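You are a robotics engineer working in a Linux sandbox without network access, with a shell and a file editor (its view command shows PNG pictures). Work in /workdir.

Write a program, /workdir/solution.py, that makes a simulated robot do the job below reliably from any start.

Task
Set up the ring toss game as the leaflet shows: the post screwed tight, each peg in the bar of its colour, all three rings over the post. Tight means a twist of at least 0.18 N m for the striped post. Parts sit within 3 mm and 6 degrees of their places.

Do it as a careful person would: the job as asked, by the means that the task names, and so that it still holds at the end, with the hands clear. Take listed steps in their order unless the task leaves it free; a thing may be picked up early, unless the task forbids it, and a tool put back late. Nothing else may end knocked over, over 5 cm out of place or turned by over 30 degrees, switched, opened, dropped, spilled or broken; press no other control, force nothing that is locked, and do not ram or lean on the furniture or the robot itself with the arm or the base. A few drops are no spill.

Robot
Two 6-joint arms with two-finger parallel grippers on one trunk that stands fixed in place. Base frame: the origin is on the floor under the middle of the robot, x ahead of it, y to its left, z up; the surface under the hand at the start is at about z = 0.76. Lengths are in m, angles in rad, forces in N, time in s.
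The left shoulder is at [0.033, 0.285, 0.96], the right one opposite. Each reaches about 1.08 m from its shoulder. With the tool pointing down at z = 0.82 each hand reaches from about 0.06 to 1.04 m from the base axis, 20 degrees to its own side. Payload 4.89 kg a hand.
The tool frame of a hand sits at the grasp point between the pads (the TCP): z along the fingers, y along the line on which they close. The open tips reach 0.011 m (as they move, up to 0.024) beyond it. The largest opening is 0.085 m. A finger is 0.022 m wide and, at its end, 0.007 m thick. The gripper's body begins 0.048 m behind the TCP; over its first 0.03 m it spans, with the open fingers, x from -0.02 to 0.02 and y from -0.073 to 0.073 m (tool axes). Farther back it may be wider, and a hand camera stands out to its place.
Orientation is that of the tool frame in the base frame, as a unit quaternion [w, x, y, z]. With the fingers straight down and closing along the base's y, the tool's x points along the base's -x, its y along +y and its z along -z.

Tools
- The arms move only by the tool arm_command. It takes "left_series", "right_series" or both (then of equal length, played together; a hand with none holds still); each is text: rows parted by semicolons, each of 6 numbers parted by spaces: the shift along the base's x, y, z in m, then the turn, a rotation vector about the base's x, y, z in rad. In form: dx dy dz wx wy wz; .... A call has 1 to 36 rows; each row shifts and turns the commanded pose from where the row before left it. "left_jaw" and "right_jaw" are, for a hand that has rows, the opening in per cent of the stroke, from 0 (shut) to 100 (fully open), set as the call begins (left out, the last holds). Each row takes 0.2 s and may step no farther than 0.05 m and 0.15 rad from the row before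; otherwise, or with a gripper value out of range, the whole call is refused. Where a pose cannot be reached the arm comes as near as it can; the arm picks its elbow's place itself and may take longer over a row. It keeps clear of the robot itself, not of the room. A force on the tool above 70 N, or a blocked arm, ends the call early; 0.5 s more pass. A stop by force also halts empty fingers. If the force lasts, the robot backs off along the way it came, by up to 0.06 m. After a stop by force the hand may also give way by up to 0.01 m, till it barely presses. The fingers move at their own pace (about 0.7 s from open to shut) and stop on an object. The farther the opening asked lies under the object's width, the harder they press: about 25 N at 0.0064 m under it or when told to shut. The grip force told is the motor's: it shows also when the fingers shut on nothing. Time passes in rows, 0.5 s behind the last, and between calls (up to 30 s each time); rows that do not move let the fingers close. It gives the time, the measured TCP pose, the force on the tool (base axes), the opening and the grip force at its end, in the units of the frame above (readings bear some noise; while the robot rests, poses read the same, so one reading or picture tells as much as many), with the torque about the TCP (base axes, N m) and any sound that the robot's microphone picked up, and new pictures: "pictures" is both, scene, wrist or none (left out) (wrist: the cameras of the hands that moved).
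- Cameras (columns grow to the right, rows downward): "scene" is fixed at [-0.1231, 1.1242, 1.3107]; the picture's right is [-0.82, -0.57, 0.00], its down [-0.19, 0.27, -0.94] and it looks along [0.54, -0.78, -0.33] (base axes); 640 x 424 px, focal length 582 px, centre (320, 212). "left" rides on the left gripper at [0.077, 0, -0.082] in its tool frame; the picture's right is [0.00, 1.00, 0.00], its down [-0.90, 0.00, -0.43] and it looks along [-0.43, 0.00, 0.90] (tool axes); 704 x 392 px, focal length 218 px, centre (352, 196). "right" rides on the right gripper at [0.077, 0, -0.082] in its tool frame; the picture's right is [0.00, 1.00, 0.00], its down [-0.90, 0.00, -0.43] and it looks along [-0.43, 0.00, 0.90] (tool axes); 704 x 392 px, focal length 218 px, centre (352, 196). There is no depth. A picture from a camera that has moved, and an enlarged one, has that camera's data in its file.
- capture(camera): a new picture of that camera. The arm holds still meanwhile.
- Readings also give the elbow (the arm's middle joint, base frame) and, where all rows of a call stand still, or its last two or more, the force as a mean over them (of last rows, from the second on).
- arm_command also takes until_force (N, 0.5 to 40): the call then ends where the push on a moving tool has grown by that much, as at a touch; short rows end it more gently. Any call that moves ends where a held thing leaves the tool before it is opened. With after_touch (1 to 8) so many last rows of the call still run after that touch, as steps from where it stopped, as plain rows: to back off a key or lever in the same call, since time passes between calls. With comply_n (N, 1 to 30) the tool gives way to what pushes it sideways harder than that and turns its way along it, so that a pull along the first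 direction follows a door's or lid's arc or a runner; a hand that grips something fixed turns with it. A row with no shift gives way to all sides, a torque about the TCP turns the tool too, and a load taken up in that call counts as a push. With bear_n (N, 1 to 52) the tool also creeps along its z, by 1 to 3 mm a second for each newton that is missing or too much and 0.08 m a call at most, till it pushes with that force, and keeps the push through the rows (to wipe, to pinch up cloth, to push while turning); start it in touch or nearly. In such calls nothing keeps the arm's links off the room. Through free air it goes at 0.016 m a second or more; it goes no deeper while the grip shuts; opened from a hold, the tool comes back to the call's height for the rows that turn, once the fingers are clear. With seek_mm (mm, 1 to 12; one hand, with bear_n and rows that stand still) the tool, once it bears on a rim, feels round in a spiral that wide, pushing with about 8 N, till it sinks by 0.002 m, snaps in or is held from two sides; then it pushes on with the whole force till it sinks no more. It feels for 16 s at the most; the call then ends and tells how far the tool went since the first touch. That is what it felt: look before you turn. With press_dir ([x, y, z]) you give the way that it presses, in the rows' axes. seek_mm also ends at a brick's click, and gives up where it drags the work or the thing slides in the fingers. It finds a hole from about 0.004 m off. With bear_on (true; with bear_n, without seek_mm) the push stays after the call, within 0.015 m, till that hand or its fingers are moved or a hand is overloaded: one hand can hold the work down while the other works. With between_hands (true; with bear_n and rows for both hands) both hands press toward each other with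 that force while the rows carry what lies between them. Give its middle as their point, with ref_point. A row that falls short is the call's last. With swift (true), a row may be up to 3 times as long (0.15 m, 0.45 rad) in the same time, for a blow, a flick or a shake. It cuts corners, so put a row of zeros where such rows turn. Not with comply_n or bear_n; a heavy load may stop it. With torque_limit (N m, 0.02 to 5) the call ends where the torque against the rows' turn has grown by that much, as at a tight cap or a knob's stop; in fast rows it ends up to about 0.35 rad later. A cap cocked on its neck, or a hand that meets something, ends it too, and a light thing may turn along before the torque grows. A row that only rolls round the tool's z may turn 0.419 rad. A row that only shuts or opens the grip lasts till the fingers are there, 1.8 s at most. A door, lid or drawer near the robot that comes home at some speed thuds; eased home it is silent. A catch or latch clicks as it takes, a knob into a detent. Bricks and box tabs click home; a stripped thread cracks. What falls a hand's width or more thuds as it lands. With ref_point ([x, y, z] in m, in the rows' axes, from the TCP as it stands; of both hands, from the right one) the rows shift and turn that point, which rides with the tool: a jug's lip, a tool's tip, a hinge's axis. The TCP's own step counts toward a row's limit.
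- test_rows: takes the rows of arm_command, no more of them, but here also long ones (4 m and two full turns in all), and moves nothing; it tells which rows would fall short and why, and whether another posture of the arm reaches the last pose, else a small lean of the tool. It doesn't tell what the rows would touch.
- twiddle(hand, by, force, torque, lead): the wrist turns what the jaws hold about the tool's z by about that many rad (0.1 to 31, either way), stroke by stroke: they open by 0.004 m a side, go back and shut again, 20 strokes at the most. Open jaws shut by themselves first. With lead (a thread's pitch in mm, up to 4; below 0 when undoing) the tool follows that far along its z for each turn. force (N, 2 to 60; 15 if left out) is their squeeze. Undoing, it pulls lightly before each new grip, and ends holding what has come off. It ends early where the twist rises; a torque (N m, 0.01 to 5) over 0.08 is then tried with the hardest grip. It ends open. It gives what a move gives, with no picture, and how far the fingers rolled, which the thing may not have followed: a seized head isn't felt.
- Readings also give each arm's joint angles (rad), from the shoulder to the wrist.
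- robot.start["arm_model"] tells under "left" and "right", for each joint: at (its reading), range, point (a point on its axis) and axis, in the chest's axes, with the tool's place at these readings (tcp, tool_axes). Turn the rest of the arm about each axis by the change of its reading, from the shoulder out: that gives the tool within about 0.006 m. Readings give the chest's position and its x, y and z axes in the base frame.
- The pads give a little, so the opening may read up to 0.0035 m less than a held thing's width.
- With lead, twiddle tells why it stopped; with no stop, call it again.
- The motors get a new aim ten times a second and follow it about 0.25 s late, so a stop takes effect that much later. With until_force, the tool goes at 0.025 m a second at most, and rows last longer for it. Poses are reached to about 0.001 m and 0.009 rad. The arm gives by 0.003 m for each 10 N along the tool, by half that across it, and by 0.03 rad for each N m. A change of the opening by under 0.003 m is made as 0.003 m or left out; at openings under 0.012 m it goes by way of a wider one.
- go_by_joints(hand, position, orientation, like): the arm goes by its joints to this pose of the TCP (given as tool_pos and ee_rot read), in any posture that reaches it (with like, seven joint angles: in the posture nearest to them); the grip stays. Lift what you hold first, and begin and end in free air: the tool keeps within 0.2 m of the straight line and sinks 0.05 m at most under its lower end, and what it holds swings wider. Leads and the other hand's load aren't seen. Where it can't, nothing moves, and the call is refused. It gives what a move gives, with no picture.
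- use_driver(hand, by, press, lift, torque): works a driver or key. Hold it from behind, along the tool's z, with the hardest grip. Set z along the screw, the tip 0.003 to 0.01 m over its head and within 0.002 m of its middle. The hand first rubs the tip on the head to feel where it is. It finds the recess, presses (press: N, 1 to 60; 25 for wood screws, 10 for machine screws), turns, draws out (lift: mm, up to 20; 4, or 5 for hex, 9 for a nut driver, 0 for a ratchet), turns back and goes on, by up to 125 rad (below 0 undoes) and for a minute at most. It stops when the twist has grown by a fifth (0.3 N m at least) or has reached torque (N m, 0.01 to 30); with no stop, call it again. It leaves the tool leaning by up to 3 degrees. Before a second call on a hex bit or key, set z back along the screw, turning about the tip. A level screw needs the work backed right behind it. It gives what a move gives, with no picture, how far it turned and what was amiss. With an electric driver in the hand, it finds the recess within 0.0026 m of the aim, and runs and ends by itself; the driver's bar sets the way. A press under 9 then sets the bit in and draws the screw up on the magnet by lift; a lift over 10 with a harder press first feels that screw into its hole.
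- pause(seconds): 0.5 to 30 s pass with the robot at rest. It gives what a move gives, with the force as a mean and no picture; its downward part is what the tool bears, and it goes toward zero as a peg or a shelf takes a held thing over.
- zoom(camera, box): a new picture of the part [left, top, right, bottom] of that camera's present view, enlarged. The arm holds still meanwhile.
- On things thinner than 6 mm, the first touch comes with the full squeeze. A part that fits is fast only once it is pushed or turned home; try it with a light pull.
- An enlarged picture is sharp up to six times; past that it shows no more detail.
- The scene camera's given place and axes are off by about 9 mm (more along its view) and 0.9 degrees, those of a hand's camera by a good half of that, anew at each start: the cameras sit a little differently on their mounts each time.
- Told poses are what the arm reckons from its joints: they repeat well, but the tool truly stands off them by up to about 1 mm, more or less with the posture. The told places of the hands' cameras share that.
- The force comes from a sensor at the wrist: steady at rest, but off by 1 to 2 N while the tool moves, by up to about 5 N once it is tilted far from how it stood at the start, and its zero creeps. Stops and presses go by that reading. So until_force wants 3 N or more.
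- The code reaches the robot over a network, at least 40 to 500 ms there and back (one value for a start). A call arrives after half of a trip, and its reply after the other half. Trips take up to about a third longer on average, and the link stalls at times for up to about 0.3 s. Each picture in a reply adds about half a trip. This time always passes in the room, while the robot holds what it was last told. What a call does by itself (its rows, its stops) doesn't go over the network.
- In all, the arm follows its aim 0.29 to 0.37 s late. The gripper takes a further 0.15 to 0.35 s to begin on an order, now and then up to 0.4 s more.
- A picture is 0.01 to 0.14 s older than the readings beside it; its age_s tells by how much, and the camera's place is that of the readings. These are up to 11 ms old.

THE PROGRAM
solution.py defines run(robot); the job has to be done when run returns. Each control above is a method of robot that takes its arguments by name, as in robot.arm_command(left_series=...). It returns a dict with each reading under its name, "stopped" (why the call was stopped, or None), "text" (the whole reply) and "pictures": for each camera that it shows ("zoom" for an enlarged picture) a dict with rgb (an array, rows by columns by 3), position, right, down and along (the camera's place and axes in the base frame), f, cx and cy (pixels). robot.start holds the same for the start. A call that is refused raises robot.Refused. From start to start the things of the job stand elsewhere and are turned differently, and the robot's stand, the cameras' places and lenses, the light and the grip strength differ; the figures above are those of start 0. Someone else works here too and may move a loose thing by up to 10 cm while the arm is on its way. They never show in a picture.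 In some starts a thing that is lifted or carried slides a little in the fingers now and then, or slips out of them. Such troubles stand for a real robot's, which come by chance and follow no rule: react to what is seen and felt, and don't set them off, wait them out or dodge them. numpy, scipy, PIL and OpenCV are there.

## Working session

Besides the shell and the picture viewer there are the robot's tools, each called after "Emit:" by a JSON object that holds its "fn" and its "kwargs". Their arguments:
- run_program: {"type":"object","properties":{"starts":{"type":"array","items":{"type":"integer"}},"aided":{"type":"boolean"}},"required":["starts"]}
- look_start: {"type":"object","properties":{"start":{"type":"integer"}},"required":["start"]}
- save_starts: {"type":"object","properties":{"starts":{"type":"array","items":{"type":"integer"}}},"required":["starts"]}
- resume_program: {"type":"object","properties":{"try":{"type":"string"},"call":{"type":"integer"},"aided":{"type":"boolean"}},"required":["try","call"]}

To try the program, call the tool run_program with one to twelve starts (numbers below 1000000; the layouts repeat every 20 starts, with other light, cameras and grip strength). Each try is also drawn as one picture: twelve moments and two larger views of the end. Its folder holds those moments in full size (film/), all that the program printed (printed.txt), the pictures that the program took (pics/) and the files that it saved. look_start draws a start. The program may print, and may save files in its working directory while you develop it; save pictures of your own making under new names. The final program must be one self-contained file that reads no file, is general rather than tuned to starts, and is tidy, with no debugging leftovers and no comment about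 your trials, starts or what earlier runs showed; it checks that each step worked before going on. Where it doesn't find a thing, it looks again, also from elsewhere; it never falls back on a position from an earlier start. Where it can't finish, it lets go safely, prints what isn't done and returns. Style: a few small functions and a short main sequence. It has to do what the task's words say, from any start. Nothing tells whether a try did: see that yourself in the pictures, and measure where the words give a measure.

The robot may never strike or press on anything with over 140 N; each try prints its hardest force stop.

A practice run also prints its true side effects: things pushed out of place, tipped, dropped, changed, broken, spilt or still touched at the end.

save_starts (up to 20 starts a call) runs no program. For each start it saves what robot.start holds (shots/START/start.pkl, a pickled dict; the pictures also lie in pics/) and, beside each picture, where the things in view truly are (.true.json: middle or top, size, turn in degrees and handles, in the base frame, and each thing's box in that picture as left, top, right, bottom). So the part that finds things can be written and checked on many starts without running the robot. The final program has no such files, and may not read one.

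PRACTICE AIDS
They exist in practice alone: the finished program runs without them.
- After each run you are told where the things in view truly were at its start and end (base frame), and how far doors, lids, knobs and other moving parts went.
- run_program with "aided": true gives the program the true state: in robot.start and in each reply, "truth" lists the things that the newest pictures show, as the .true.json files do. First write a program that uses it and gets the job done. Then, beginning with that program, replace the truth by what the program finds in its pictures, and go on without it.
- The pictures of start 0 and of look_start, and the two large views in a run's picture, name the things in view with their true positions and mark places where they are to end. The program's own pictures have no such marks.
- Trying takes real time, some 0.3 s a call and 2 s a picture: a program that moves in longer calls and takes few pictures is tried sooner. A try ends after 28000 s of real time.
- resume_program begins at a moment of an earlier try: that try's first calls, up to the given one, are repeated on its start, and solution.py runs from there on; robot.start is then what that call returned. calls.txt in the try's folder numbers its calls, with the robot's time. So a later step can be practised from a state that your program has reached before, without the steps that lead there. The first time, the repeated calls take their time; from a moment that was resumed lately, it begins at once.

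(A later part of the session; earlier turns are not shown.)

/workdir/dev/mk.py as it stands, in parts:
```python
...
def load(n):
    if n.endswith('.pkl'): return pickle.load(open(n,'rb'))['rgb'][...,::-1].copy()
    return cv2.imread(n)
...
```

View /workdir/dev/a.png

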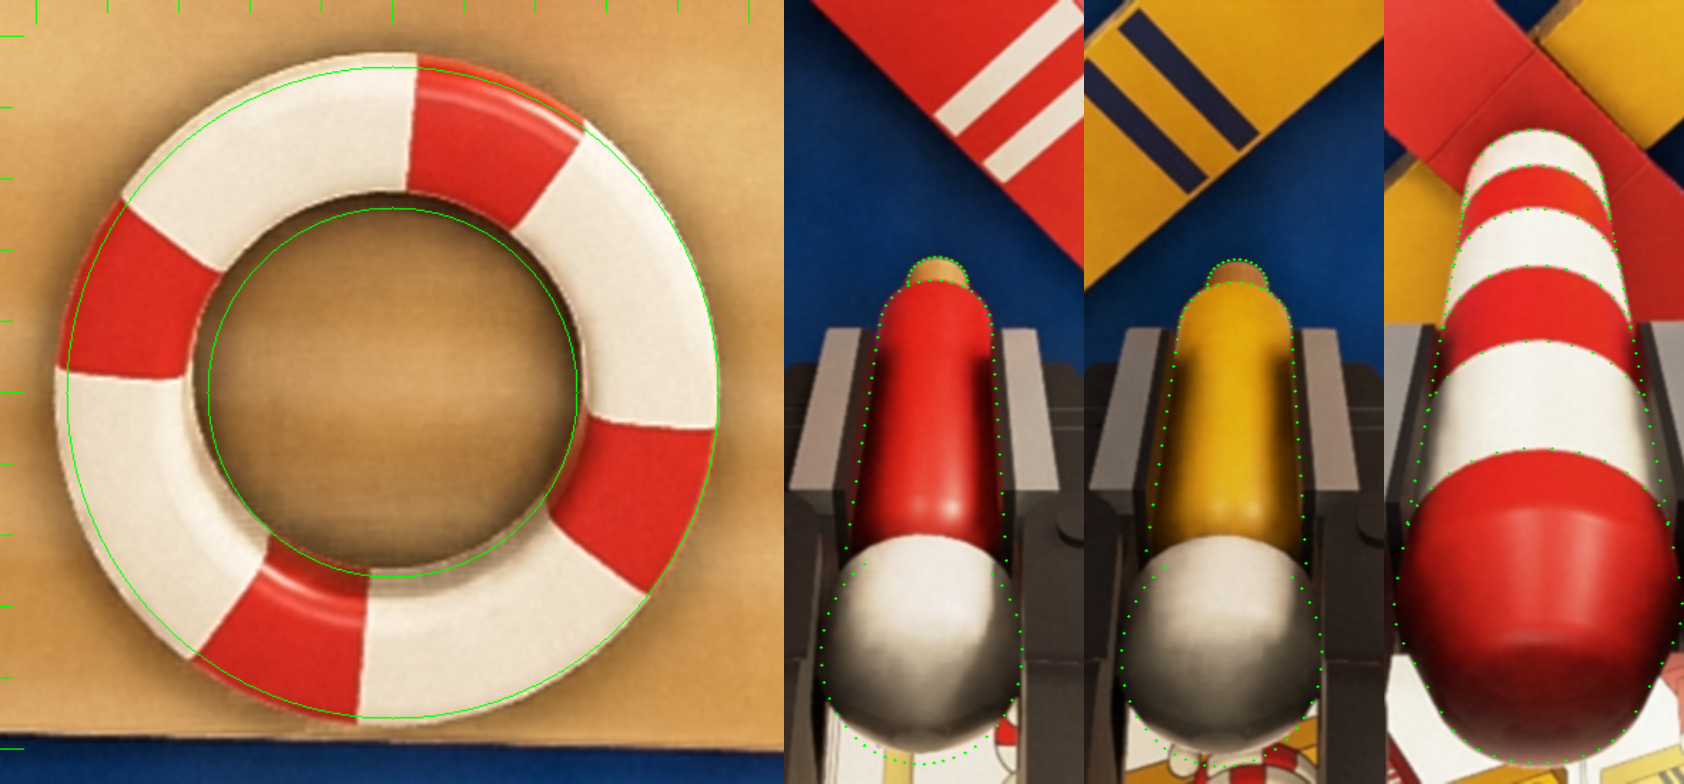

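```bash
cd /workdir; ls; ls dev; ls runs; cat dev/vis.py
```

```text
dev
pics
runs
shots
solution.py
start0
a.png
b.png
draw.py
geo.py
hand1.py
lib0.py
m0.png
m1.png
m2.png
m3.png
m4.png
mk.py
mont.py
t1.py
t2.py
t3.py
vis.py
002_start2
003_start2
004_start2
005_start2
006_start2
007_start2
008_start2
009_start2
import cv2
import numpy as np
from scipy.ndimage import map_coordinates
from scipy.spatial.transform import Rotation

# ---------------------------------------------------------------- poses (4 x 4 matrices)


def pose(x=0.0, y=0.0, z=0.0, rx=0.0, ry=0.0, rz=0.0):
    """The pose with this shift and this rotation vector."""
    T = np.eye(4)
    T[:3, :3] = Rotation.from_rotvec([rx, ry, rz]).as_matrix()
    T[:3, 3] = x, y, z
    return T


def apply(T, points):
    return np.asarray(points) @ T[:3, :3].T + T[:3, 3]


def nudged(T, step):
    """T shifted, and turned about its own origin, by a step given in base axes."""
    new = pose(0, 0, 0, *step[3:]) @ T
    new[:3, 3] = T[:3, 3] + step[:3]
    return new


def between(A, B):
    """The step that takes pose A to pose B."""
    turn = Rotation.from_matrix(B[:3, :3] @ A[:3, :3].T).as_rotvec()
    return np.r_[B[:3, 3] - A[:3, 3], turn]


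def unit(v):
    return v / (np.linalg.norm(v, axis=-1, keepdims=True) + 1e-12)


# ---------------------------------------------------------------- shapes of the parts

RED, YELLOW, WHITE, DARK, WOOD, PLAIN = range(6)
BAR_HEIGHT, HOLE_AT, POST_HEIGHT, PEG_HEIGHT, TENON = 0.022, 0.126, 0.119, 0.075, 0.016
RING_RADIUS, RING_TUBE = 0.0375, 0.0085


class Shape:
    """A painted mesh, made of closed sheets of four-sided faces."""

    def __init__(self, name, *sheets):
        self.name = name
        quads, paints, ends, sides = [], [], [], []
        for grid, paint in sheets:
            rolled = np.roll(grid, -1, axis=1)
            face = sum(map(len, quads)) + np.arange(paint.size).reshape(paint.shape)
            quads.append(np.stack([grid[:-1], rolled[:-1], rolled[1:], grid[1:]], 2).reshape(-1, 4, 3))
            paints.append(paint.ravel())
            ends += [np.stack([grid[:-1], grid[1:]], 2), np.stack([grid[1:-1], rolled[1:-1]], 2)]
            sides += [np.stack([face, np.roll(face, 1, axis=1)], 2), np.stack([face[:-1], face[1:]], 2)]
        self.quads, self.paint = np.concatenate(quads), np.concatenate(paints)
        self.ends = np.concatenate([e.reshape(-1, 2, 3) for e in ends])
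        self.sides = np.concatenate([s.reshape(-1, 2) for s in sides])
        self.centre = self.quads.mean(1)
        self.normal = unit(np.cross(self.quads[:, 2] - self.quads[:, 0], self.quads[:, 3] - self.quads[:, 1]))


def lathe(profile, x=0.0, around=32, fine=0.004):
    """A sheet turned about z from (radius, height, paint up to the next point)."""
    rows, paints = [profile[0][:2]], []
    for (r0, z0, paint), (r1, z1, _) in zip(profile, profile[1:]):
        count = int(np.hypot(r1 - r0, z1 - z0) / fine) + 1
        rows += list(np.linspace([r0, z0], [r1, z1], count + 1)[1:])
        paints += [paint] * count
    r, z = np.array(rows).T[:, :, None]
    angle = np.arange(around) * 2 * np.pi / around
    grid = np.stack([x + r * np.cos(angle), r * np.sin(angle), z + 0 * angle], 2)
    return grid, np.repeat(np.array(paints)[:, None], around, 1)


def bar_sheets(paint, stripe, notch, holes):
    """A bar along x with its top at z = 0; notch gives its foot and top in the middle."""
    cuts = np.r_[0.006, 0.0184, np.linspace(0.0185, 0.069, 8), 0.075, 0.083, np.linspace(0.089, 0.15, 10)]
    cuts = np.r_[-cuts[::-1], cuts]
    across = np.linspace(0.018, -0.018, 6)
    grid = []
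    for x in cuts:
        foot, top = notch if abs(x) < 0.01845 else (-BAR_HEIGHT, 0.0)
        grid.append([(x, y, top) for y in across] + [(x, y, foot) for y in across[::-1]])
    grid = np.array([[(-0.15, 0, -0.011)] * 12] + grid + [[(0.15, 0, -0.011)] * 12])
    middle = np.abs(grid[:-1, 0, 0] + grid[1:, 0, 0]) / 2
    paints = np.full((len(middle), 12), paint)
    paints[np.abs(np.abs(middle - 0.079) - 0.007) < 0.001, :5] = stripe
    discs = [lathe([(r + 0.002, 1e-4, paint), (r, 1e-4, DARK), (0, 1e-4, DARK)], x, 20, 1) for x, r in holes]
    return [(grid, paints)] + discs


def peg_shape(name, paint):
    """A peg with its shoulder at z = 0."""
    head = [(0.0112 * np.sin(a), 0.0645 - 0.0108 * np.cos(a), WHITE) for a in np.linspace(0.9, np.pi, 10)]
    return Shape(name, lathe([(0, -TENON, WOOD), (0.0058, -TENON, WOOD), (0.0058, 0, PLAIN),
                              (0.01, 0, paint), (0.01, 0.054, PLAIN)] + head))


def post_shape():
    bands = [(0.0145, 0.02 * k, RED if k % 2 else WHITE) for k in range(6)]
    top = [(0.0145, 0.108, RED), (0.009, 0.1175, RED), (0, POST_HEIGHT, RED)]
    return Shape("post", lathe([(0, 0, PLAIN)] + bands + top))


def ring_shape():
    angles = np.linspace(-np.pi / 2, 1.5 * np.pi, 17)
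    grid, paint = lathe([(RING_RADIUS + RING_TUBE * np.cos(a), RING_TUBE * np.sin(a), WHITE) for a in angles], around=48)
    paint[:, np.arange(48) % 12 < 4] = RED
    return Shape("ring", (grid, paint))


PEG_HOLES = [(-HOLE_AT, 0.0063), (HOLE_AT, 0.0063)]
BASE_BAR = Shape("yellow bar", *bar_sheets(YELLOW, DARK, (-BAR_HEIGHT, -0.011), PEG_HOLES))
CROSS_BAR = Shape("red bar", *bar_sheets(RED, WHITE, (-0.011, 0.0), PEG_HOLES + [(0.0, 0.0046)]))
YELLOW_PEG, RED_PEG = peg_shape("yellow peg", YELLOW), peg_shape("red peg", RED)
POST, RING = post_shape(), ring_shape()

# ---------------------------------------------------------------- seeing


def ramp(value, low, high):
    return np.clip((value - low) / (high - low), 0, 1)


class View:
    """A picture with its camera's pose and, for each paint, how much each pixel looks like it."""

    def __init__(self, picture, mount):
        self.told = np.eye(4)
        self.told[:3] = np.array([picture[k] for k in ("right", "down", "along", "position")]).T
        self.camera = self.told @ mount
        self.f, self.middle = picture["f"], np.array([picture["cx"], picture["cy"]]) - 0.5
        self.rgb = cv2.GaussianBlur(picture["rgb"].astype(np.float32), (0, 0), 0.7)
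        r, g, b = self.rgb.transpose(2, 0, 1) + 4
        most, least = np.maximum(np.maximum(r, g), b), np.minimum(np.minimum(r, g), b)
        self.paints = np.stack([
            ramp((r - g) / most, 0.35, 0.55) * ramp((g - b) / most, 0.3, 0.2),
            ramp((g - b) / most, 0.36, 0.5),
            ramp(least / most, 0.55, 0.72) * ramp(most, 60, 100),
            ramp(most / cv2.dilate(most, np.ones((11, 11))), 0.85, 0.65),
            ramp((r - b) / most, 0.1, 0.25) * ramp((r - g) / most, 0.5, 0.4),
            0 * r], 2)

    def project(self, points, camera=None):
        """Pixels and depths of points in the base frame."""
        local = apply(np.linalg.inv(self.camera if camera is None else camera), points)
        depth = np.maximum(local[..., 2], 1e-3)
        return self.f * local[..., :2] / depth[..., None] + self.middle, depth

    def holds(self, pixels, border=0):
        return np.all((pixels >= border) & (pixels <= np.array(self.rgb.shape[1::-1]) - 1 - border), axis=-1)

    def likeness(self, pixels, paint):
        col, row = np.clip(np.rint(pixels), 0, np.array(self.rgb.shape[1::-1]) - 1).astype(int).T
        return self.paints[row.T, col.T, paint]


def outline(shape, T, view):
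    """The unhidden edges of a shape: points on it, their pixels, normals there, and paints on both sides."""
    eye = apply(np.linalg.inv(T), view.camera[:3, 3])
    front = np.sum(shape.normal * (eye - shape.centre), 1) > 0
    corners, depths = view.project(apply(T, shape.quads))
    nearest = np.full(view.rgb.shape[:2], 9.0, np.float32)
    drawn = np.flatnonzero(front & view.holds(corners, -200).all(1))
    depth, polygons = depths.mean(1), np.rint(np.clip(corners, -999, 9999)).astype(np.int32)
    for face in drawn[np.argsort(-depth[drawn])]:
        cv2.fillConvexPoly(nearest, polygons[face], float(depth[face]))
    paints = np.where(front, shape.paint, 9)[shape.sides]
    inner = np.take_along_axis(shape.sides, paints.argmin(1)[:, None], 1)[:, 0]
    paints.sort(1)
    keep = (paints[:, 0] != paints[:, 1]) & (paints != PLAIN).all(1)
    ends, inner, paints = shape.ends[keep], inner[keep], paints[keep]
    tips, _ = view.project(apply(T, ends))
    pixels, depth = view.project(apply(T, ends.mean(1)))
    normals = unit(tips[:, 1] - tips[:, 0]) @ [[0, 1], [-1, 0]]
    normals *= np.sign(np.sum(normals * (pixels - corners[inner].mean(1)), 1))[:, None]
    keep = view.holds(pixels, 3) & (np.linalg.norm(tips[:, 1] - tips[:, 0], axis=1) > 0.3)
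    col, row = np.rint(pixels[keep]).astype(int).T
    keep[keep] = nearest[row, col] > depth[keep] - 0.007
    return ends.mean(1)[keep], pixels[keep], normals[keep], paints[keep], depth[keep]


def find_edges(shape, T, view, reach):
    """Where the picture shows each edge of the outline, up to reach (m) off. Also gives the number looked for."""
    points, pixels, normals, paints, depth = outline(shape, T, view)
    if not len(points):
        return points, pixels, normals, 0
    span = int(np.clip(reach * view.f / np.median(depth), 2, 60))
    steps = np.arange(-2 * span - 4, 2 * span + 5) / 2
    line = pixels[:, None] + steps[:, None] * normals[:, None]
    colour = cv2.remap(view.rgb, line.astype(np.float32), None, cv2.INTER_LINEAR, borderMode=cv2.BORDER_REPLICATE)
    slope = np.linalg.norm(colour[:, 5:-3] - colour[:, 3:-5], axis=2)
    inside = view.likeness(line, paints[:, :1])
    outside = np.where(paints[:, 1:] == 9, 1 - 0.8 * inside, view.likeness(line, np.minimum(paints[:, 1:], PLAIN)))
    peak = np.zeros(slope.shape, bool)
    peak[:, 1:-1] = (slope[:, 1:-1] >= slope[:, :-2]) & (slope[:, 1:-1] > slope[:, 2:])
    merit = peak * np.minimum(slope, 25) * inside[:, :-8] * outside[:, 8:] * (1 - 0.3 * np.abs(steps[4:-4]) / span)
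    found = np.flatnonzero(merit.max(1) > 3)
    best = merit.argmax(1)[found]
    before, at, after = (slope[found, best + k] for k in (-1, 0, 1))
    offset = steps[best + 4] + 0.25 * (after - before) / (2 * at - before - after)
    return points[found], pixels[found] + offset[:, None] * normals[found], normals[found], len(points)


def fit(shape, guess, views, slack, reach=0.005, mount_slack=None):
    """Fits a shape's pose to the edges in the views; slack tells how far off each coordinate may be.

    With mount_slack the camera's mount is fitted too. Gives the pose, the share of edges that agree, and the mount.
    """
    slack = np.r_[slack, [] if mount_slack is None else mount_slack]
    x = np.zeros(len(slack))

    def cameras(x):
        return [v.camera if mount_slack is None else v.told @ pose(*x[6:]) for v in views]

    def misses(x):
        T = nudged(guess, x[:6])
        return np.concatenate([np.sum((v.project(apply(T, p), c)[0] - at) * n, 1)
                               for v, c, (p, at, n, _) in zip(views, cameras(x), edges)])

    for share in (1, 1, 0.6, 0.35, 0.2):
        edges = [find_edges(shape, nudged(guess, x[:6]), v, max(share * reach, 0.0008)) for v in views]
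        if sum(len(e[0]) for e in edges) < 12:
            return guess, 0.0, None
        for _ in range(4):
            miss = misses(x)
            weight = 1 / (1 + (miss / max(0.5, 1.5 * np.median(np.abs(miss)))) ** 2)
            slopes = np.stack([misses(x + 1e-3 * s) - miss for s in np.diag(slack)], 1) * 1e3
            normal = slopes.T * weight * 0.3
            x -= slack * np.linalg.solve(normal @ slopes + np.eye(len(x)), normal @ miss + x / slack)
        for view, camera in zip(views, cameras(x)):
            view.camera = camera
    T = nudged(guess, x[:6])
    allowed = np.concatenate([np.full(len(e[0]), 0.8 + 0.0004 * v.f / v.project(T[:3, 3])[1]) for v, e in zip(views, edges)])
    return T, np.sum(np.abs(misses(x)) < allowed) / sum(e[3] for e in edges), x[6:]


def candidates(shape, view, lies, low, high, count):
    """The poses, among the given lies anywhere between low and high (x, y), whose paints match best."""
    xs, ys = (np.arange(a, b, 0.003) for a, b in zip(low, high))
    places = np.stack(np.meshgrid(xs, ys, [0.0]), -1).reshape(-1, 3)
    found = []
    for lie in lies:
        normal = shape.normal @ lie[:3, :3].T
        picks = []
        for paint in set(shape.paint) - {WOOD, PLAIN}:
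            faces = np.flatnonzero((shape.paint == paint) & (normal[:, 2] > -0.1))
            picks.append(np.random.default_rng(0).choice(faces, 40))
        key = min(picks, key=lambda p: shape.paint[p[0]])
        spots, score = places, 1.0
        for faces in [key[np.argsort(-normal[key] @ unit(view.camera[:3, 3] - lie[:3, 3] - places.mean(0)))[:4]]] + picks:
            points = spots[:, None] + apply(lie, shape.centre[faces])
            pixels, _ = view.project(points)
            seen = np.sum(unit(view.camera[:3, 3] - points) * normal[faces], 2) > 0.1
            match = np.sum(view.likeness(pixels, shape.paint[faces]) * view.holds(pixels) * seen, 1) / (seen.sum(1) + 0.5)
            score = (score * match if len(faces) > 4 else np.ones(len(match)))[match > 0.25]
            spots = spots[match > 0.25]
        found += [(score[k], pose(*spots[k]) @ lie) for k in np.argsort(-score)[:200]]
    best = []
    for score, T in sorted(found, key=lambda f: -f[0]):
        if len(best) < count and all(np.linalg.norm(T[:3, 3] - B[:3, 3]) > 0.015 for _, B in best):
            best.append((score, T))
    return best
```

```bash
cd /workdir; cat dev/hand1.py; cat dev/mk.py dev/draw.py; cat dev/t3.py; sed -n '/^def run/,$p' solution.py
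```

```text
import pickle
np.set_printoptions(precision=4,suppress=True,linewidth=150)
DOWN = pose(ry=np.pi)
CAMERA = np.array([[0, -0.9028, -0.4301, 0.077], [1, 0, 0, 0], [0, -0.4301, 0.9028, -0.081], [0, 0, 0, 1]])
def mm(A,B):
    d=between(A,B); return np.round(np.r_[d[:3]*1000,np.degrees(d[3:])],2)
class Hand:
    shots=0
    def __init__(self, robot, side):
        self.robot, self.side, self.mount = robot, side, np.eye(4)
        self.lens = robot.start["pictures"].get(side, dict(f=217.9,cx=352,cy=196))
        self.read(robot.start)
    def read(self, reply):
        w, *xyz = reply[self.side + "_ee_rot"]
        self.tool = pose(*reply[self.side + "_tool_pos"], *Rotation.from_quat([*xyz, w]).as_rotvec())
        self.width, self.force = reply[self.side + "_width"], np.array(reply[self.side + "_wrist_force"])
        self.reply=reply
        return reply
    def show(self,tag=''):
        r=self.reply
        keep=[l for l in r['text'].split('\n') if not l.startswith(('chest','truth','left_' if self.side=='right' else 'right_')) and 'elbow' not in l and 'joint' not in l]
        print(tag, r['stopped'], '|', ' '.join(keep).replace(self.side+'_','')[:600])
    def play(self, rows, jaw=None, **options):
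        options[self.side + "_series"] = "; ".join(" ".join(f"{v:.5f}" for v in row) for row in rows)
        if jaw is not None:
            options[self.side + "_jaw"] = float(np.clip(jaw / 0.085 * 100, 0, 100))
        r=self.read(self.robot.arm_command(**options))
        if r['stopped']: self.show('STOP')
        return r
    def go(self, goal, jaw=None, pace=0.035, **options):
        step = between(self.tool, goal)
        count = int(min(34, 1 + np.pi / 2 * max(np.linalg.norm(step[:3]) / pace, np.linalg.norm(step[3:]) / 0.14) + 1))
        shares = np.diff(-np.cos(np.linspace(0, np.pi, count + 1))) / 2
        return self.play([*np.outer(shares, step), np.zeros(6)], jaw, **options)
    def wait(self, rows=3, jaw=None, **options):
        return self.play(np.zeros((rows, 6)), jaw, **options)
    def look(self, at=None, zoom=1.0, name=''):
        if zoom == 1:
            picture = self.robot.capture(camera=self.side)["pictures"][self.side]
        else:
            local = apply(np.linalg.inv(self.tool @ CAMERA @ self.mount), at)
            middle = np.array([self.lens["cx"], self.lens["cy"]])
            centre = np.clip(self.lens["f"] * local[:2] / local[2] + middle, middle / zoom, 2 * middle - middle / zoom)
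            box = np.rint(np.r_[centre - middle / zoom, centre + middle / zoom]).astype(int).tolist()
            picture = self.robot.zoom(camera=self.side, box=box)["pictures"]["zoom"]
        Hand.shots+=1
        pickle.dump(dict(picture,mount=self.mount,tool=self.tool,width=self.width,side=self.side),open(f'v{Hand.shots:03d}_{name}.pkl','wb'))
        return View(picture, self.mount)
def up(T,h): return pose(z=h)@T
def above(T,h,yaw): return pose(T[0,3],T[1,3],T[2,3]+h,rz=yaw)@DOWN
def yaw_of(T): return np.arctan2(T[1,0],T[0,0])
FLAT=[.02,.02,.001,.002,.002,.1]
def calibrate(hand,bar):
    views=[]
    s=1 if hand.side=='left' else -1
    for yaw,h in ((0,0.2),(-1.0*s,0.15),(1.0*s,0.15)):
        hand.go(above(bar,h,yaw)); views.append(hand.look(bar[:3,3],1.4,'cal'))
    T,sup,m=fit(BASE_BAR,bar,views,FLAT,0.015,[.005]*3+[.01]*3)
    T,sup,m=fit(BASE_BAR,T,views,FLAT,0.004,[.005]*3+[.01]*3)
    hand.mount=pose(*m); print('cal',hand.side,between(np.eye(4),T),sup,m)
    return T
def truth(robot,name,z,extra=0):
    return [pose(*t['centre'][:2],z,rz=np.radians(t['yaw']+extra)) for t in robot.start['truth'] if t['name']==name]
def half_turn(T,yaw):
    return T if np.cos(yaw_of(T)-yaw)>0 else T@pose(rz=np.pi)
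import sys,pickle,cv2,numpy as np,glob,os
def load(n):
    if n.endswith('.pkl'): return pickle.load(open(n,'rb'))['rgb'][...,::-1].copy()
    return cv2.imread(n)
def mont(names,out='/workdir/dev/a.png',cols=2,size=(704,392)):
    ims=[]
    for n in names:
        im=load(n) if isinstance(n,str) else n
        im=cv2.resize(im,size,interpolation=cv2.INTER_AREA)
        if isinstance(n,str): cv2.putText(im,os.path.basename(n)[:-4],(4,16),0,0.55,(0,255,0),2)
        ims.append(im)
    while len(ims)%cols: ims.append(ims[0]*0)
    cv2.imwrite(out,np.vstack([np.hstack(ims[i:i+cols]) for i in range(0,len(ims),cols)]))
if __name__=='__main__':
    cols=int(sys.argv[1]); w=int(sys.argv[2])
    mont(sys.argv[3:],cols=cols,size=(w,w*392//704))
import cv2,numpy as np
def overlay(S,view,items,scale=1,reach=0.001):
    im=cv2.resize(view.rgb.astype(np.uint8)[...,::-1].copy(),None,fx=scale,fy=scale,interpolation=cv2.INTER_CUBIC)
    for shape,T in items:
        o=S.outline(shape,T,view)
        for u in o[1]: cv2.circle(im,tuple(np.rint(((u+0.5)*scale-0.5)*16).astype(int)),14,(0,255,0),-1,cv2.LINE_AA,4)
    return im
import sys,pickle,glob; sys.path.insert(0,'/workdir/dev')
import vis as S, numpy as np, cv2
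from vis import *
from draw import *; from mk import mont
from geo import rect,grid
exec(open('/workdir/dev/hand1.py').read())
def V(r,n):
    p=pickle.load(open(glob.glob('/workdir/runs/%03d_*/v%03d*'%(r,n))[0],'rb')); v=View(p,p['mount'])
    q=dict(p,right=v.camera[:3,0],down=v.camera[:3,1],along=v.camera[:3,2],position=v.camera[:3,3]); return v,q
v,q=V(9,2)
a=grid(rect(q,[0.7625,-0.3400,0.7775],[0,1,0],[1,0,0],0.11,0.11,0.0002),0.0002)
for r in (0.026,0.046): cv2.circle(a,(275,275),int(r/0.0002),(0,255,0),1)
ims=[a]
for r,n,sh,z in ((7,10,RED_PEG,0.0405),(7,2,YELLOW_PEG,0.041),(4,12,POST,0.0895)):
    v,q=V(r,n); G=q['tool']@pose(z=z)@DOWN
    T,s,_=fit(sh,G,[v],[.001,.001,.0003,.003,.003,.003],0.003); print(mm(G,T),s)
    im=overlay(S,v,[(sh,T)],2.0); u=int(v.project(T[:3,3])[0][0]*2); im=im[:,u-150:u+150]
    ims.append(im)
ims[0]=cv2.resize(a,(784,784))
cv2.imwrite('/workdir/dev/a.png',np.hstack(ims))
def run(robot):
    L,R=Hand(robot,'left'),Hand(robot,'right')
    L.mount=pose(-0.0002,0.0044,0.0026,-0.0065,0.0029,0.0014); R.mount=pose(0.0035,-0.0028,-0.0122,0.0014,-0.0036,-0.003)
    base=pose(0.707,-0.0846,0.7815,rz=-0.8)
    R.go(above(base,0.22,0)); v=R.look(base[:3,3],1.4,'cross'); T,s,_=fit(BASE_BAR,base,[v],FLAT,0.004); print('base',mm(base,T),s); base=T
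    for k,(ring,head) in enumerate(((pose(0.763,-0.339,0.7775,rz=np.radians(69-15)),90),(pose(0.763,-0.485,0.7775,rz=np.radians(-179-15)),90))):
        R.go(above(ring,0.2,0)); v=R.look(ring[:3,3],3,'ring'); T,s,_=fit(RING,ring,[v],[.01,.01,.002,.02,.02,.3],0.004); print('ring',mm(ring,T),s); ring=T
        G=pose(-0.0088,-RING_RADIUS,0.0175)@leaning(np.pi/4)
        grip=pose(*ring[:3,3],rz=np.radians(head))@G
        R.go(up(grip,0.16),jaw=0.034); R.show('hover'); R.go(up(grip,0.02)); R.go(grip,until_force=6); R.show('down'); R.wait(4,jaw=0); R.show('grip')
        held=np.linalg.inv(R.tool)@ring
        R.go(up(R.tool,0.15)); R.show('lift')
        Gs=R.tool@held; v=R.look(None,1,'ringheld'); T,s,_=fit(RING,Gs,[v],[.005]*3+[.1]*3,0.005); print('held',mm(Gs,T),s)
        place=pose(*base[:3,3],rz=np.radians(66))@pose(z=0.0085+0.017*k)
        R.go(place@pose(0,-0.008,0.135-0.017*k)@G); R.show('over'); R.look(None,1,'over')
        R.go(place@pose(0,-0.008,0.004)@G,pace=0.02,until_force=5); R.show('lowered'); print(mm(place@G,R.tool))
        R.look(None,1,'low')
        R.go(place@pose(0,0.002,0.004)@G,pace=0.002,until_force=3); print('side',mm(place@G,R.tool)); R.show()
        d=np.linalg.inv(place)@R.tool@np.linalg.inv(G); print(d[:3,3])
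        R.go(place@pose(0,d[1,3]-0.003,-0.002)@G,pace=0.002,until_force=3); R.show('set'); print(mm(place@G,R.tool))
        R.wait(4,jaw=0.025); R.show('open')
        R.go(R.tool@pose(z=-0.03)); R.show('back'); v=R.look(None,1,'rel')
        R.go(up(R.tool,0.15))
```

```bash
cd /workdir; ls start0/pics shots/3 shots/3/pics; python3 - <<'E'
import json
d=json.load(open('shots/3/pics/000_scene.true.json'))
print(json.dumps(d)[:3000])
E
python3 dev/mk.py 2 704 shots/0/pics/000_scene.png shots/0/pics/000_left.png shots/0/pics/000_right.png shots/3/pics/000_scene.png shots/3/pics/000_left.png shots/3/pics/000_right.png
```

```text
shots/3:
pics
start.pkl

shots/3/pics:
000_left.json
000_left.png
000_left.true.json
000_right.json
000_right.png
000_right.true.json
000_scene.json
000_scene.png
000_scene.true.json

start0/pics:
000_left.json
000_left.png
000_right.json
000_right.png
000_scene.json
000_scene.png
{"time_s": 0.0, "things": [{"name": "yellow base bar", "centre": [0.732, -0.024, 0.777], "size": [0.238, 0.238, 0.035], "yaw": 81.0, "tilt": 0, "foot_top_z": [0.76, 0.795], "box": [300, 196, 338, 280]}, {"name": "red cross bar", "centre": [0.748, 0.306, 0.78], "size": [0.3, 0.036, 0.022], "yaw": -45.0, "tilt": 0, "foot_top_z": [0.769, 0.791], "box": [178, 257, 223, 397]}, {"name": "red peg", "centre": [0.672, -0.234, 0.818], "size": [0.022, 0.022, 0.091], "yaw": -93.0, "tilt": 0, "foot_top_z": [0.773, 0.864], "box": [383, 161, 395, 196]}, {"name": "yellow peg", "centre": [0.668, -0.3, 0.818], "size": [0.022, 0.022, 0.091], "yaw": -93.0, "tilt": 0, "foot_top_z": [0.773, 0.864], "box": [396, 153, 408, 186]}, {"name": "yellow peg", "centre": [0.665, -0.366, 0.818], "size": [0.022, 0.022, 0.091], "yaw": -93.0, "tilt": 0, "foot_top_z": [0.773, 0.864], "box": [407, 145, 419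, 177]}, {"name": "red peg", "centre": [0.661, -0.432, 0.818], "size": [0.022, 0.022, 0.091], "yaw": -93.0, "tilt": 0, "foot_top_z": [0.773, 0.864], "box": [418, 138, 429, 169]}, {"name": "lifebuoy ring", "centre": [0.808, 0.385, 0.777], "size": [0.092, 0.092, 0.017], "yaw": -87.0, "tilt": 0, "foot_top_z": [0.769, 0.786], "box": [91, 310, 161, 359]}, {"name": "lifebuoy ring", "centre": [0.795, -0.274, 0.777], "size": [0.092, 0.092, 0.017], "yaw": -73.0, "tilt": 0, "foot_top_z": [0.769, 0.786], "box": [326, 172, 365, 192]}, {"name": "lifebuoy ring", "centre": [0.772, -0.447, 0.777], "size": [0.092, 0.092, 0.017], "yaw": 23.0, "tilt": 0, "foot_top_z": [0.769, 0.786], "box": [365, 153, 399, 171]}, {"name": "striped post", "centre": [0.686, 0.233, 0.828], "size": [0.029, 0.029, 0.119], "yaw": -87.0, "tilt": 0, "foot_top_z": [0.769, 0.888], "box": [249, 238, 270, 314]}, {"name": "peg board", "centre": [0.751, -0.337, 0.774], "size": [0.27, 0.24, 0.029], "yaw": -93.0, "tilt": 0, "foot_top_z": [0.76, 0.789], "box": [301, 156, 439, 215]}, {"name": "bar board", "centre": [0.748, 0.306, 0.771], "size": [0.27, 0.24, 0.023], "yaw": -87.0, "tilt": 0, "foot_top_z": [0.76, 0.783], "box": [64, 264, 311, 417]}]}
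```

View /workdir/dev/a.png

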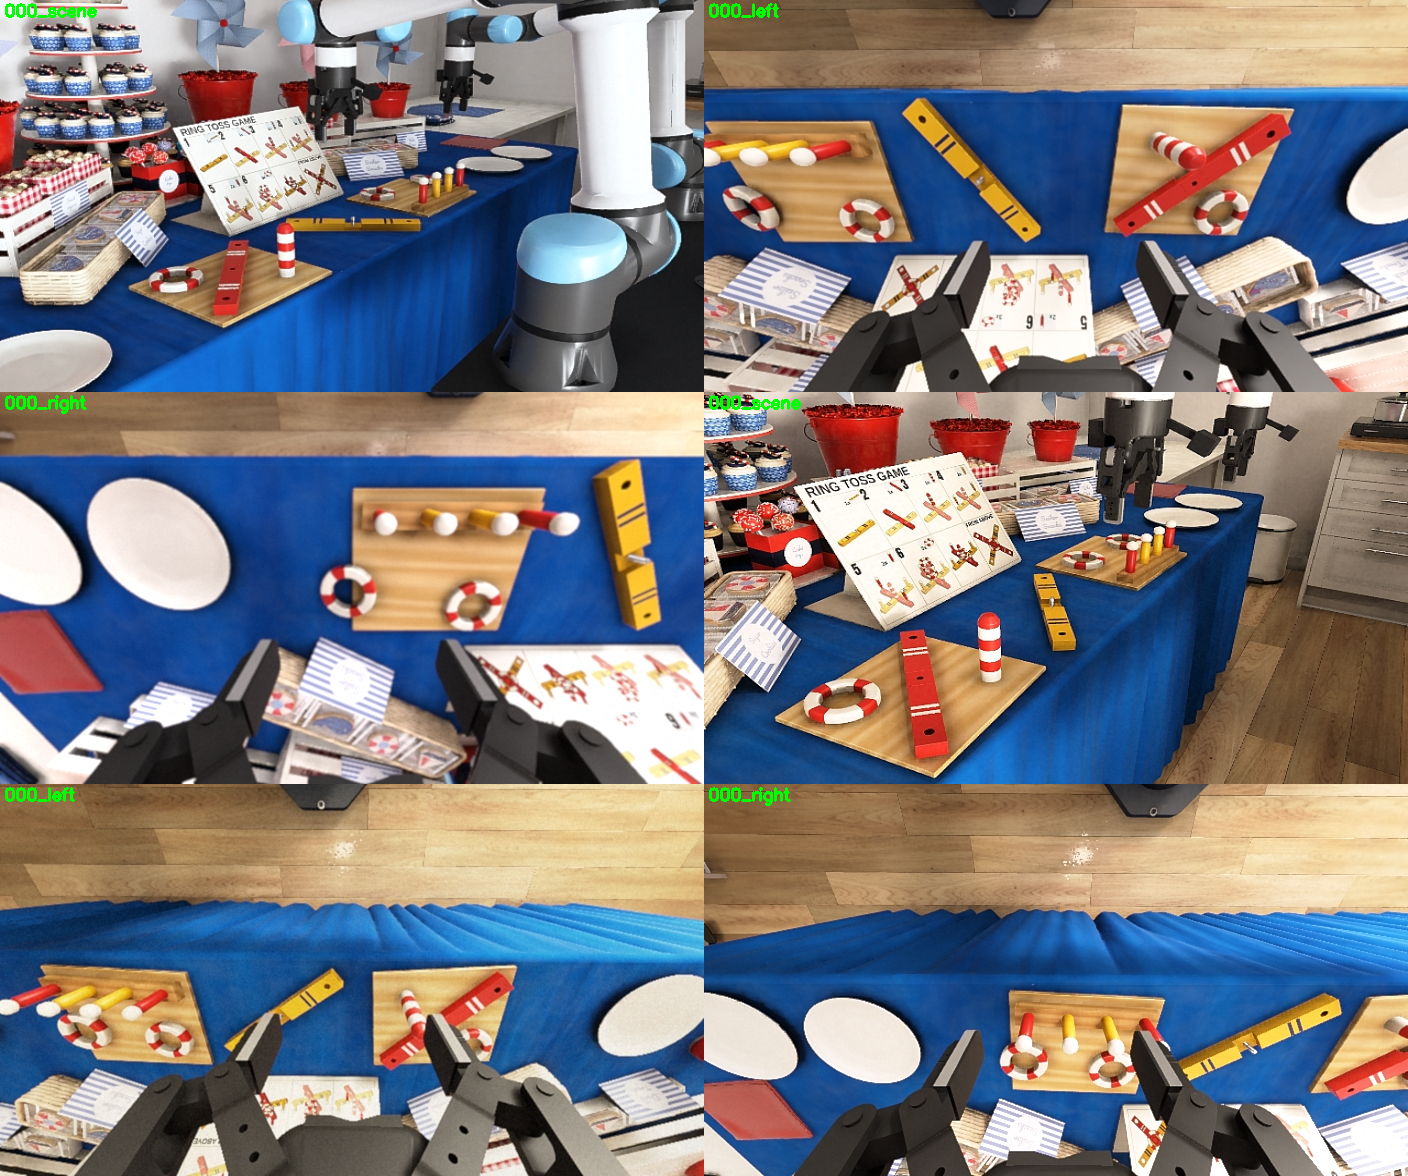

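```bash
cd /workdir; for r in runs/*; do echo $r $(ls $r/*.pkl 2>/dev/null | xargs -n1 basename | sed 's/.pkl//' | tr '\n' ' '); done; python3 - <<'E'
import json
d=json.load(open('shots/2/pics/000_scene.true.json'))
for t in d['things']: print(t['name'],t['centre'],t['yaw'],t['tilt'])
E
cat runs/009_start2/printed.txt | cut -c1-250 | head -50
```

```text
runs/002_start2
runs/003_start2 L0 L0z L1 L1z L2 L2z L3 L3z L4 L4z L5 L5z L6 L6z g0 g0z p0 p0z r0 r0z shut stud
runs/004_start2 v001_cal v002_cal v003_cal v004_red v005_held v006_held v007_held v008_held v009_cross v010_post v011_held v012_held v013_ v014_poston
runs/005_start2 v001_
runs/006_start2 v001_cal v002_cal v003_cal v004_held v005_poston v006_tw v007_tw v008_tw
runs/007_start2 v001_peg v002_held v003_held v004_in v005_peg v006_held v007_held v008_in v009_peg v010_held v011_held v012_in v013_peg v014_held v015_held v016_in
runs/008_start2 g0 g1 g2
runs/009_start2 v001_cross v002_ring v003_ringheld v004_over v005_low v006_rel v007_ring v008_ringheld v009_over v010_low v011_rel
yellow base bar [0.71, -0.083, 0.777] -91.0 0
red cross bar [0.695, 0.231, 0.78] -51.0 0
red peg [0.614, -0.273, 0.818] -91.0 0
yellow peg [0.612, -0.339, 0.818] -91.0 0
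yellow peg [0.611, -0.405, 0.818] -91.0 0
red peg [0.609, -0.471, 0.818] -91.0 0
lifebuoy ring [0.763, 0.302, 0.777] -93.0 0
lifebuoy ring [0.763, -0.339, 0.777] 69.0 0
lifebuoy ring [0.763, -0.485, 0.777] -179.0 0
striped post [0.625, 0.165, 0.828] -93.0 0
peg board [0.697, -0.374, 0.774] -91.0 0
striped menu card [0.927, -0.504, 0.799] -121.0 51
bar board [0.695, 0.231, 0.771] -93.0 0
wrapped lifebuoy biscuit [0.944, -0.637, 0.831] -119.0 0
wrapped whale biscuit [1.004, -0.535, 0.831] -119.0 0
wrapped lifebuoy biscuit [0.945, -0.636, 0.813] -122.0 0
base [-0.49  0.26  0.04  0.    0.   -0.05] 0.5608108108108109
ring [-1.69 -1.6   2.3   0.04 -0.52  0.14] 0.6687116564417178
hover None | time: 495.8 tool_pos: [0.7989, -0.3493, 0.9571] ee_rot: [-0.272, 0.653, 0.654, 0.268] wrist_force: [3.1, -3.2, 1.5] torque: [0.18, 0.33, 0.32] width: 0.0343 gripper_force: 0.0
down None | time: 500.3 tool_pos: [0.7993, -0.3491, 0.7974] ee_rot: [-0.269, 0.651, 0.656, 0.273] wrist_force: [3.1, -3.2, 1.7] torque: [0.16, 0.32, 0.34] width: 0.0343 gripper_force: 0.0
grip None | time: 502.5 tool_pos: [0.7993, -0.3491, 0.7976] ee_rot: [-0.27, 0.651, 0.655, 0.272] wrist_force: [2.9, -3.1, 2.5] mean force: [2.97, -3.0, 2.25] torque: [0.14, 0.28, 0.26] width: 0.0195 gripper_force: 39.0
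lift None | time: 505.2 tool_pos: [0.7994, -0.3494, 0.9471] ee_rot: [-0.27, 0.651, 0.655, 0.272] wrist_force: [2.8, -3.3, 0.5] torque: [0.21, 0.27, 0.29] width: 0.0195 gripper_force: 37.7
held [ 0.73 -0.4  -0.21 -0.47  0.25  1.07] 0.3950617283950617
over None | time: 509.0 tool_pos: [0.7445, -0.1107, 0.9431] ee_rot: [-0.208, 0.774, 0.505, 0.321] wrist_force: [3.0, -3.0, 1.2] torque: [0.14, 0.36, 0.4] width: 0.0192 gripper_force: 38.7
lowered None | time: 515.9 tool_pos: [0.7447, -0.1105, 0.8111] ee_rot: [-0.209, 0.777, 0.5, 0.321] wrist_force: [2.7, -2.9, 1.3] torque: [0.14, 0.33, 0.38] width: 0.0192 gripper_force: 38.2
[ 7.51 -2.87  3.56  0.12  0.18 -0.39]
STOP stopped in row 10 (right hand): the force on the tool changed by as much as was asked; the commanded pose now lies on the row's line, as far along as the tool got | time: 518.9 tool_pos: [0.7369, -0.1075, 0.8125] ee_rot: [-0.207, 0.774, 0.505, 0
side [-0.29  0.13  4.96 -0.11 -0.25  0.13]
 stopped in row 10 (right hand): the force on the tool changed by as much as was asked; the commanded pose now lies on the row's line, as far along as the tool got | time: 518.9 tool_pos: [0.7369, -0.1075, 0.8125] ee_rot: [-0.207, 0.774, 0.505, 0.322
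[-0.0001  0.0003  0.0048]
STOP stopped in row 5 (right hand): the force on the tool changed by as much as was asked; the commanded pose now lies on the row's line, as far along as the tool got | time: 520.6 tool_pos: [0.7375, -0.108, 0.8115] ee_rot: [-0.208, 0.774, 0.504, 0.3
set stopped in row 5 (right hand): the force on the tool changed by as much as was asked; the commanded pose now lies on the row's line, as far along as the tool got | time: 520.6 tool_pos: [0.7375, -0.108, 0.8115] ee_rot: [-0.208, 0.774, 0.504, 0.32
[ 0.31 -0.37  3.96  0.01 -0.17  0.08]
open None | time: 522.4 tool_pos: [0.7374, -0.1079, 0.8116] ee_rot: [-0.208, 0.774, 0.505, 0.321] wrist_force: [2.3, -2.4, 1.4] mean force: [2.67, -2.5, 1.49] torque: [0.12, 0.31, 0.31] width: 0.0252 gripper_force: 0.1
back None | time: 524.1 tool_pos: [0.7286, -0.1274, 0.8323] ee_rot: [-0.207, 0.774, 0.504, 0.322] wrist_force: [2.9, -2.7, 1.3] torque: [0.14, 0.36, 0.37] width: 0.0252 gripper_force: 0.1
ring [-1.7  -1.41  3.56  0.19 -0.64 -0.18] 0.6975308641975309
hover None | time: 538.7 tool_pos: [0.7989, -0.4957, 0.9586] ee_rot: [-0.268, 0.652, 0.656, 0.27] wrist_force: [2.9, -2.9, 1.5] torque: [0.16, 0.29, 0.31] width: 0.0341 gripper_force: 0.1
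down None | time: 543.2 tool_pos: [0.7985, -0.4953, 0.7987] ee_rot: [-0.272, 0.655, 0.65, 0.273] wrist_force: [3.1, -3.0, 1.6] torque: [0.15, 0.31, 0.31] width: 0.0341 gripper_force: 0.0
grip None | time: 545.2 tool_pos: [0.7986, -0.4953, 0.7989] ee_rot: [-0.272, 0.654, 0.651, 0.274] wrist_force: [3.0, -3.1, 2.1] mean force: [3.05, -2.86, 1.94] torque: [0.13, 0.25, 0.29] width: 0.02 gripper_force: 39.1
lift None | time: 547.9 tool_pos: [0.7983, -0.4951, 0.9489] ee_rot: [-0.272, 0.654, 0.65, 0.273] wrist_force: [3.2, -3.2, 0.5] torque: [0.23, 0.3, 0.32] width: 0.02 gripper_force: 38.2
held [-0.51 -1.44  0.11 -0.62 -0.74 -0.13] 0.4506172839506173
over None | time: 553.1 tool_pos: [0.7457, -0.1108, 0.9429] ee_rot: [-0.209, 0.774, 0.504, 0.32] wrist_force: [2.7, -3.0, 1.2] torque: [0.13, 0.3, 0.37] width: 0.02 gripper_force: 39.0
lowered None | time: 559.3 tool_pos: [0.744, -0.1105, 0.8288] ee_rot: [-0.21, 0.774, 0.504, 0.321] wrist_force: [3.0, -2.1, 4.9] torque: [0.12, 0.36, 0.36] width: 0.02 gripper_force: 39.0
[ 6.81 -2.87  4.26  0.13  0.04  0.18]
side [-1.69  0.33  4.46  0.05 -0.29 -0.51]
 None | time: 562.5 tool_pos: [0.7355, -0.1073, 0.829] ee_rot: [-0.206, 0.776, 0.5, 0.324] wrist_force: [4.3, -3.3, 3.9] torque: [0.19, 0.28, 0.38] width: 0.02 gripper_force: 39.0
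[-0.      0.0015  0.0043]
STOP stopped in row 4 (right hand): the force on the tool changed by as much as was asked; the commanded pose now lies on the row's line, as far along as the tool got | time: 564.0 tool_pos: [0.7354, -0.1074, 0.829] ee_rot: [-0.207, 0.775, 0.502, 0.3
set stopped in row 4 (right hand): the force on the tool changed by as much as was asked; the commanded pose now lies on the row's line, as far along as the tool got | time: 564.0 tool_pos: [0.7354, -0.1074, 0.829] ee_rot: [-0.207, 0.775, 0.502, 0.32
[-1.79  0.23  4.46  0.15 -0.41 -0.26]
open None | time: 565.9 tool_pos: [0.7345, -0.1066, 0.8284] ee_rot: [-0.206, 0.776, 0.502, 0.321] wrist_force: [2.9, -2.6, 2.0] mean force: [3.14, -2.75, 1.96] torque: [0.08, 0.37, 0.37] width: 0.0247 gripper_force: 0.1
back None | time: 567.5 tool_pos: [0.726, -0.1265, 0.8492] ee_rot: [-0.206, 0.776, 0.502, 0.321] wrist_force: [3.1, -2.1, 1.2] torque: [0.12, 0.37, 0.37] width: 0.0247 gripper_force: 0.0basename: missing operand
Try 'basename --help' for more information.
```

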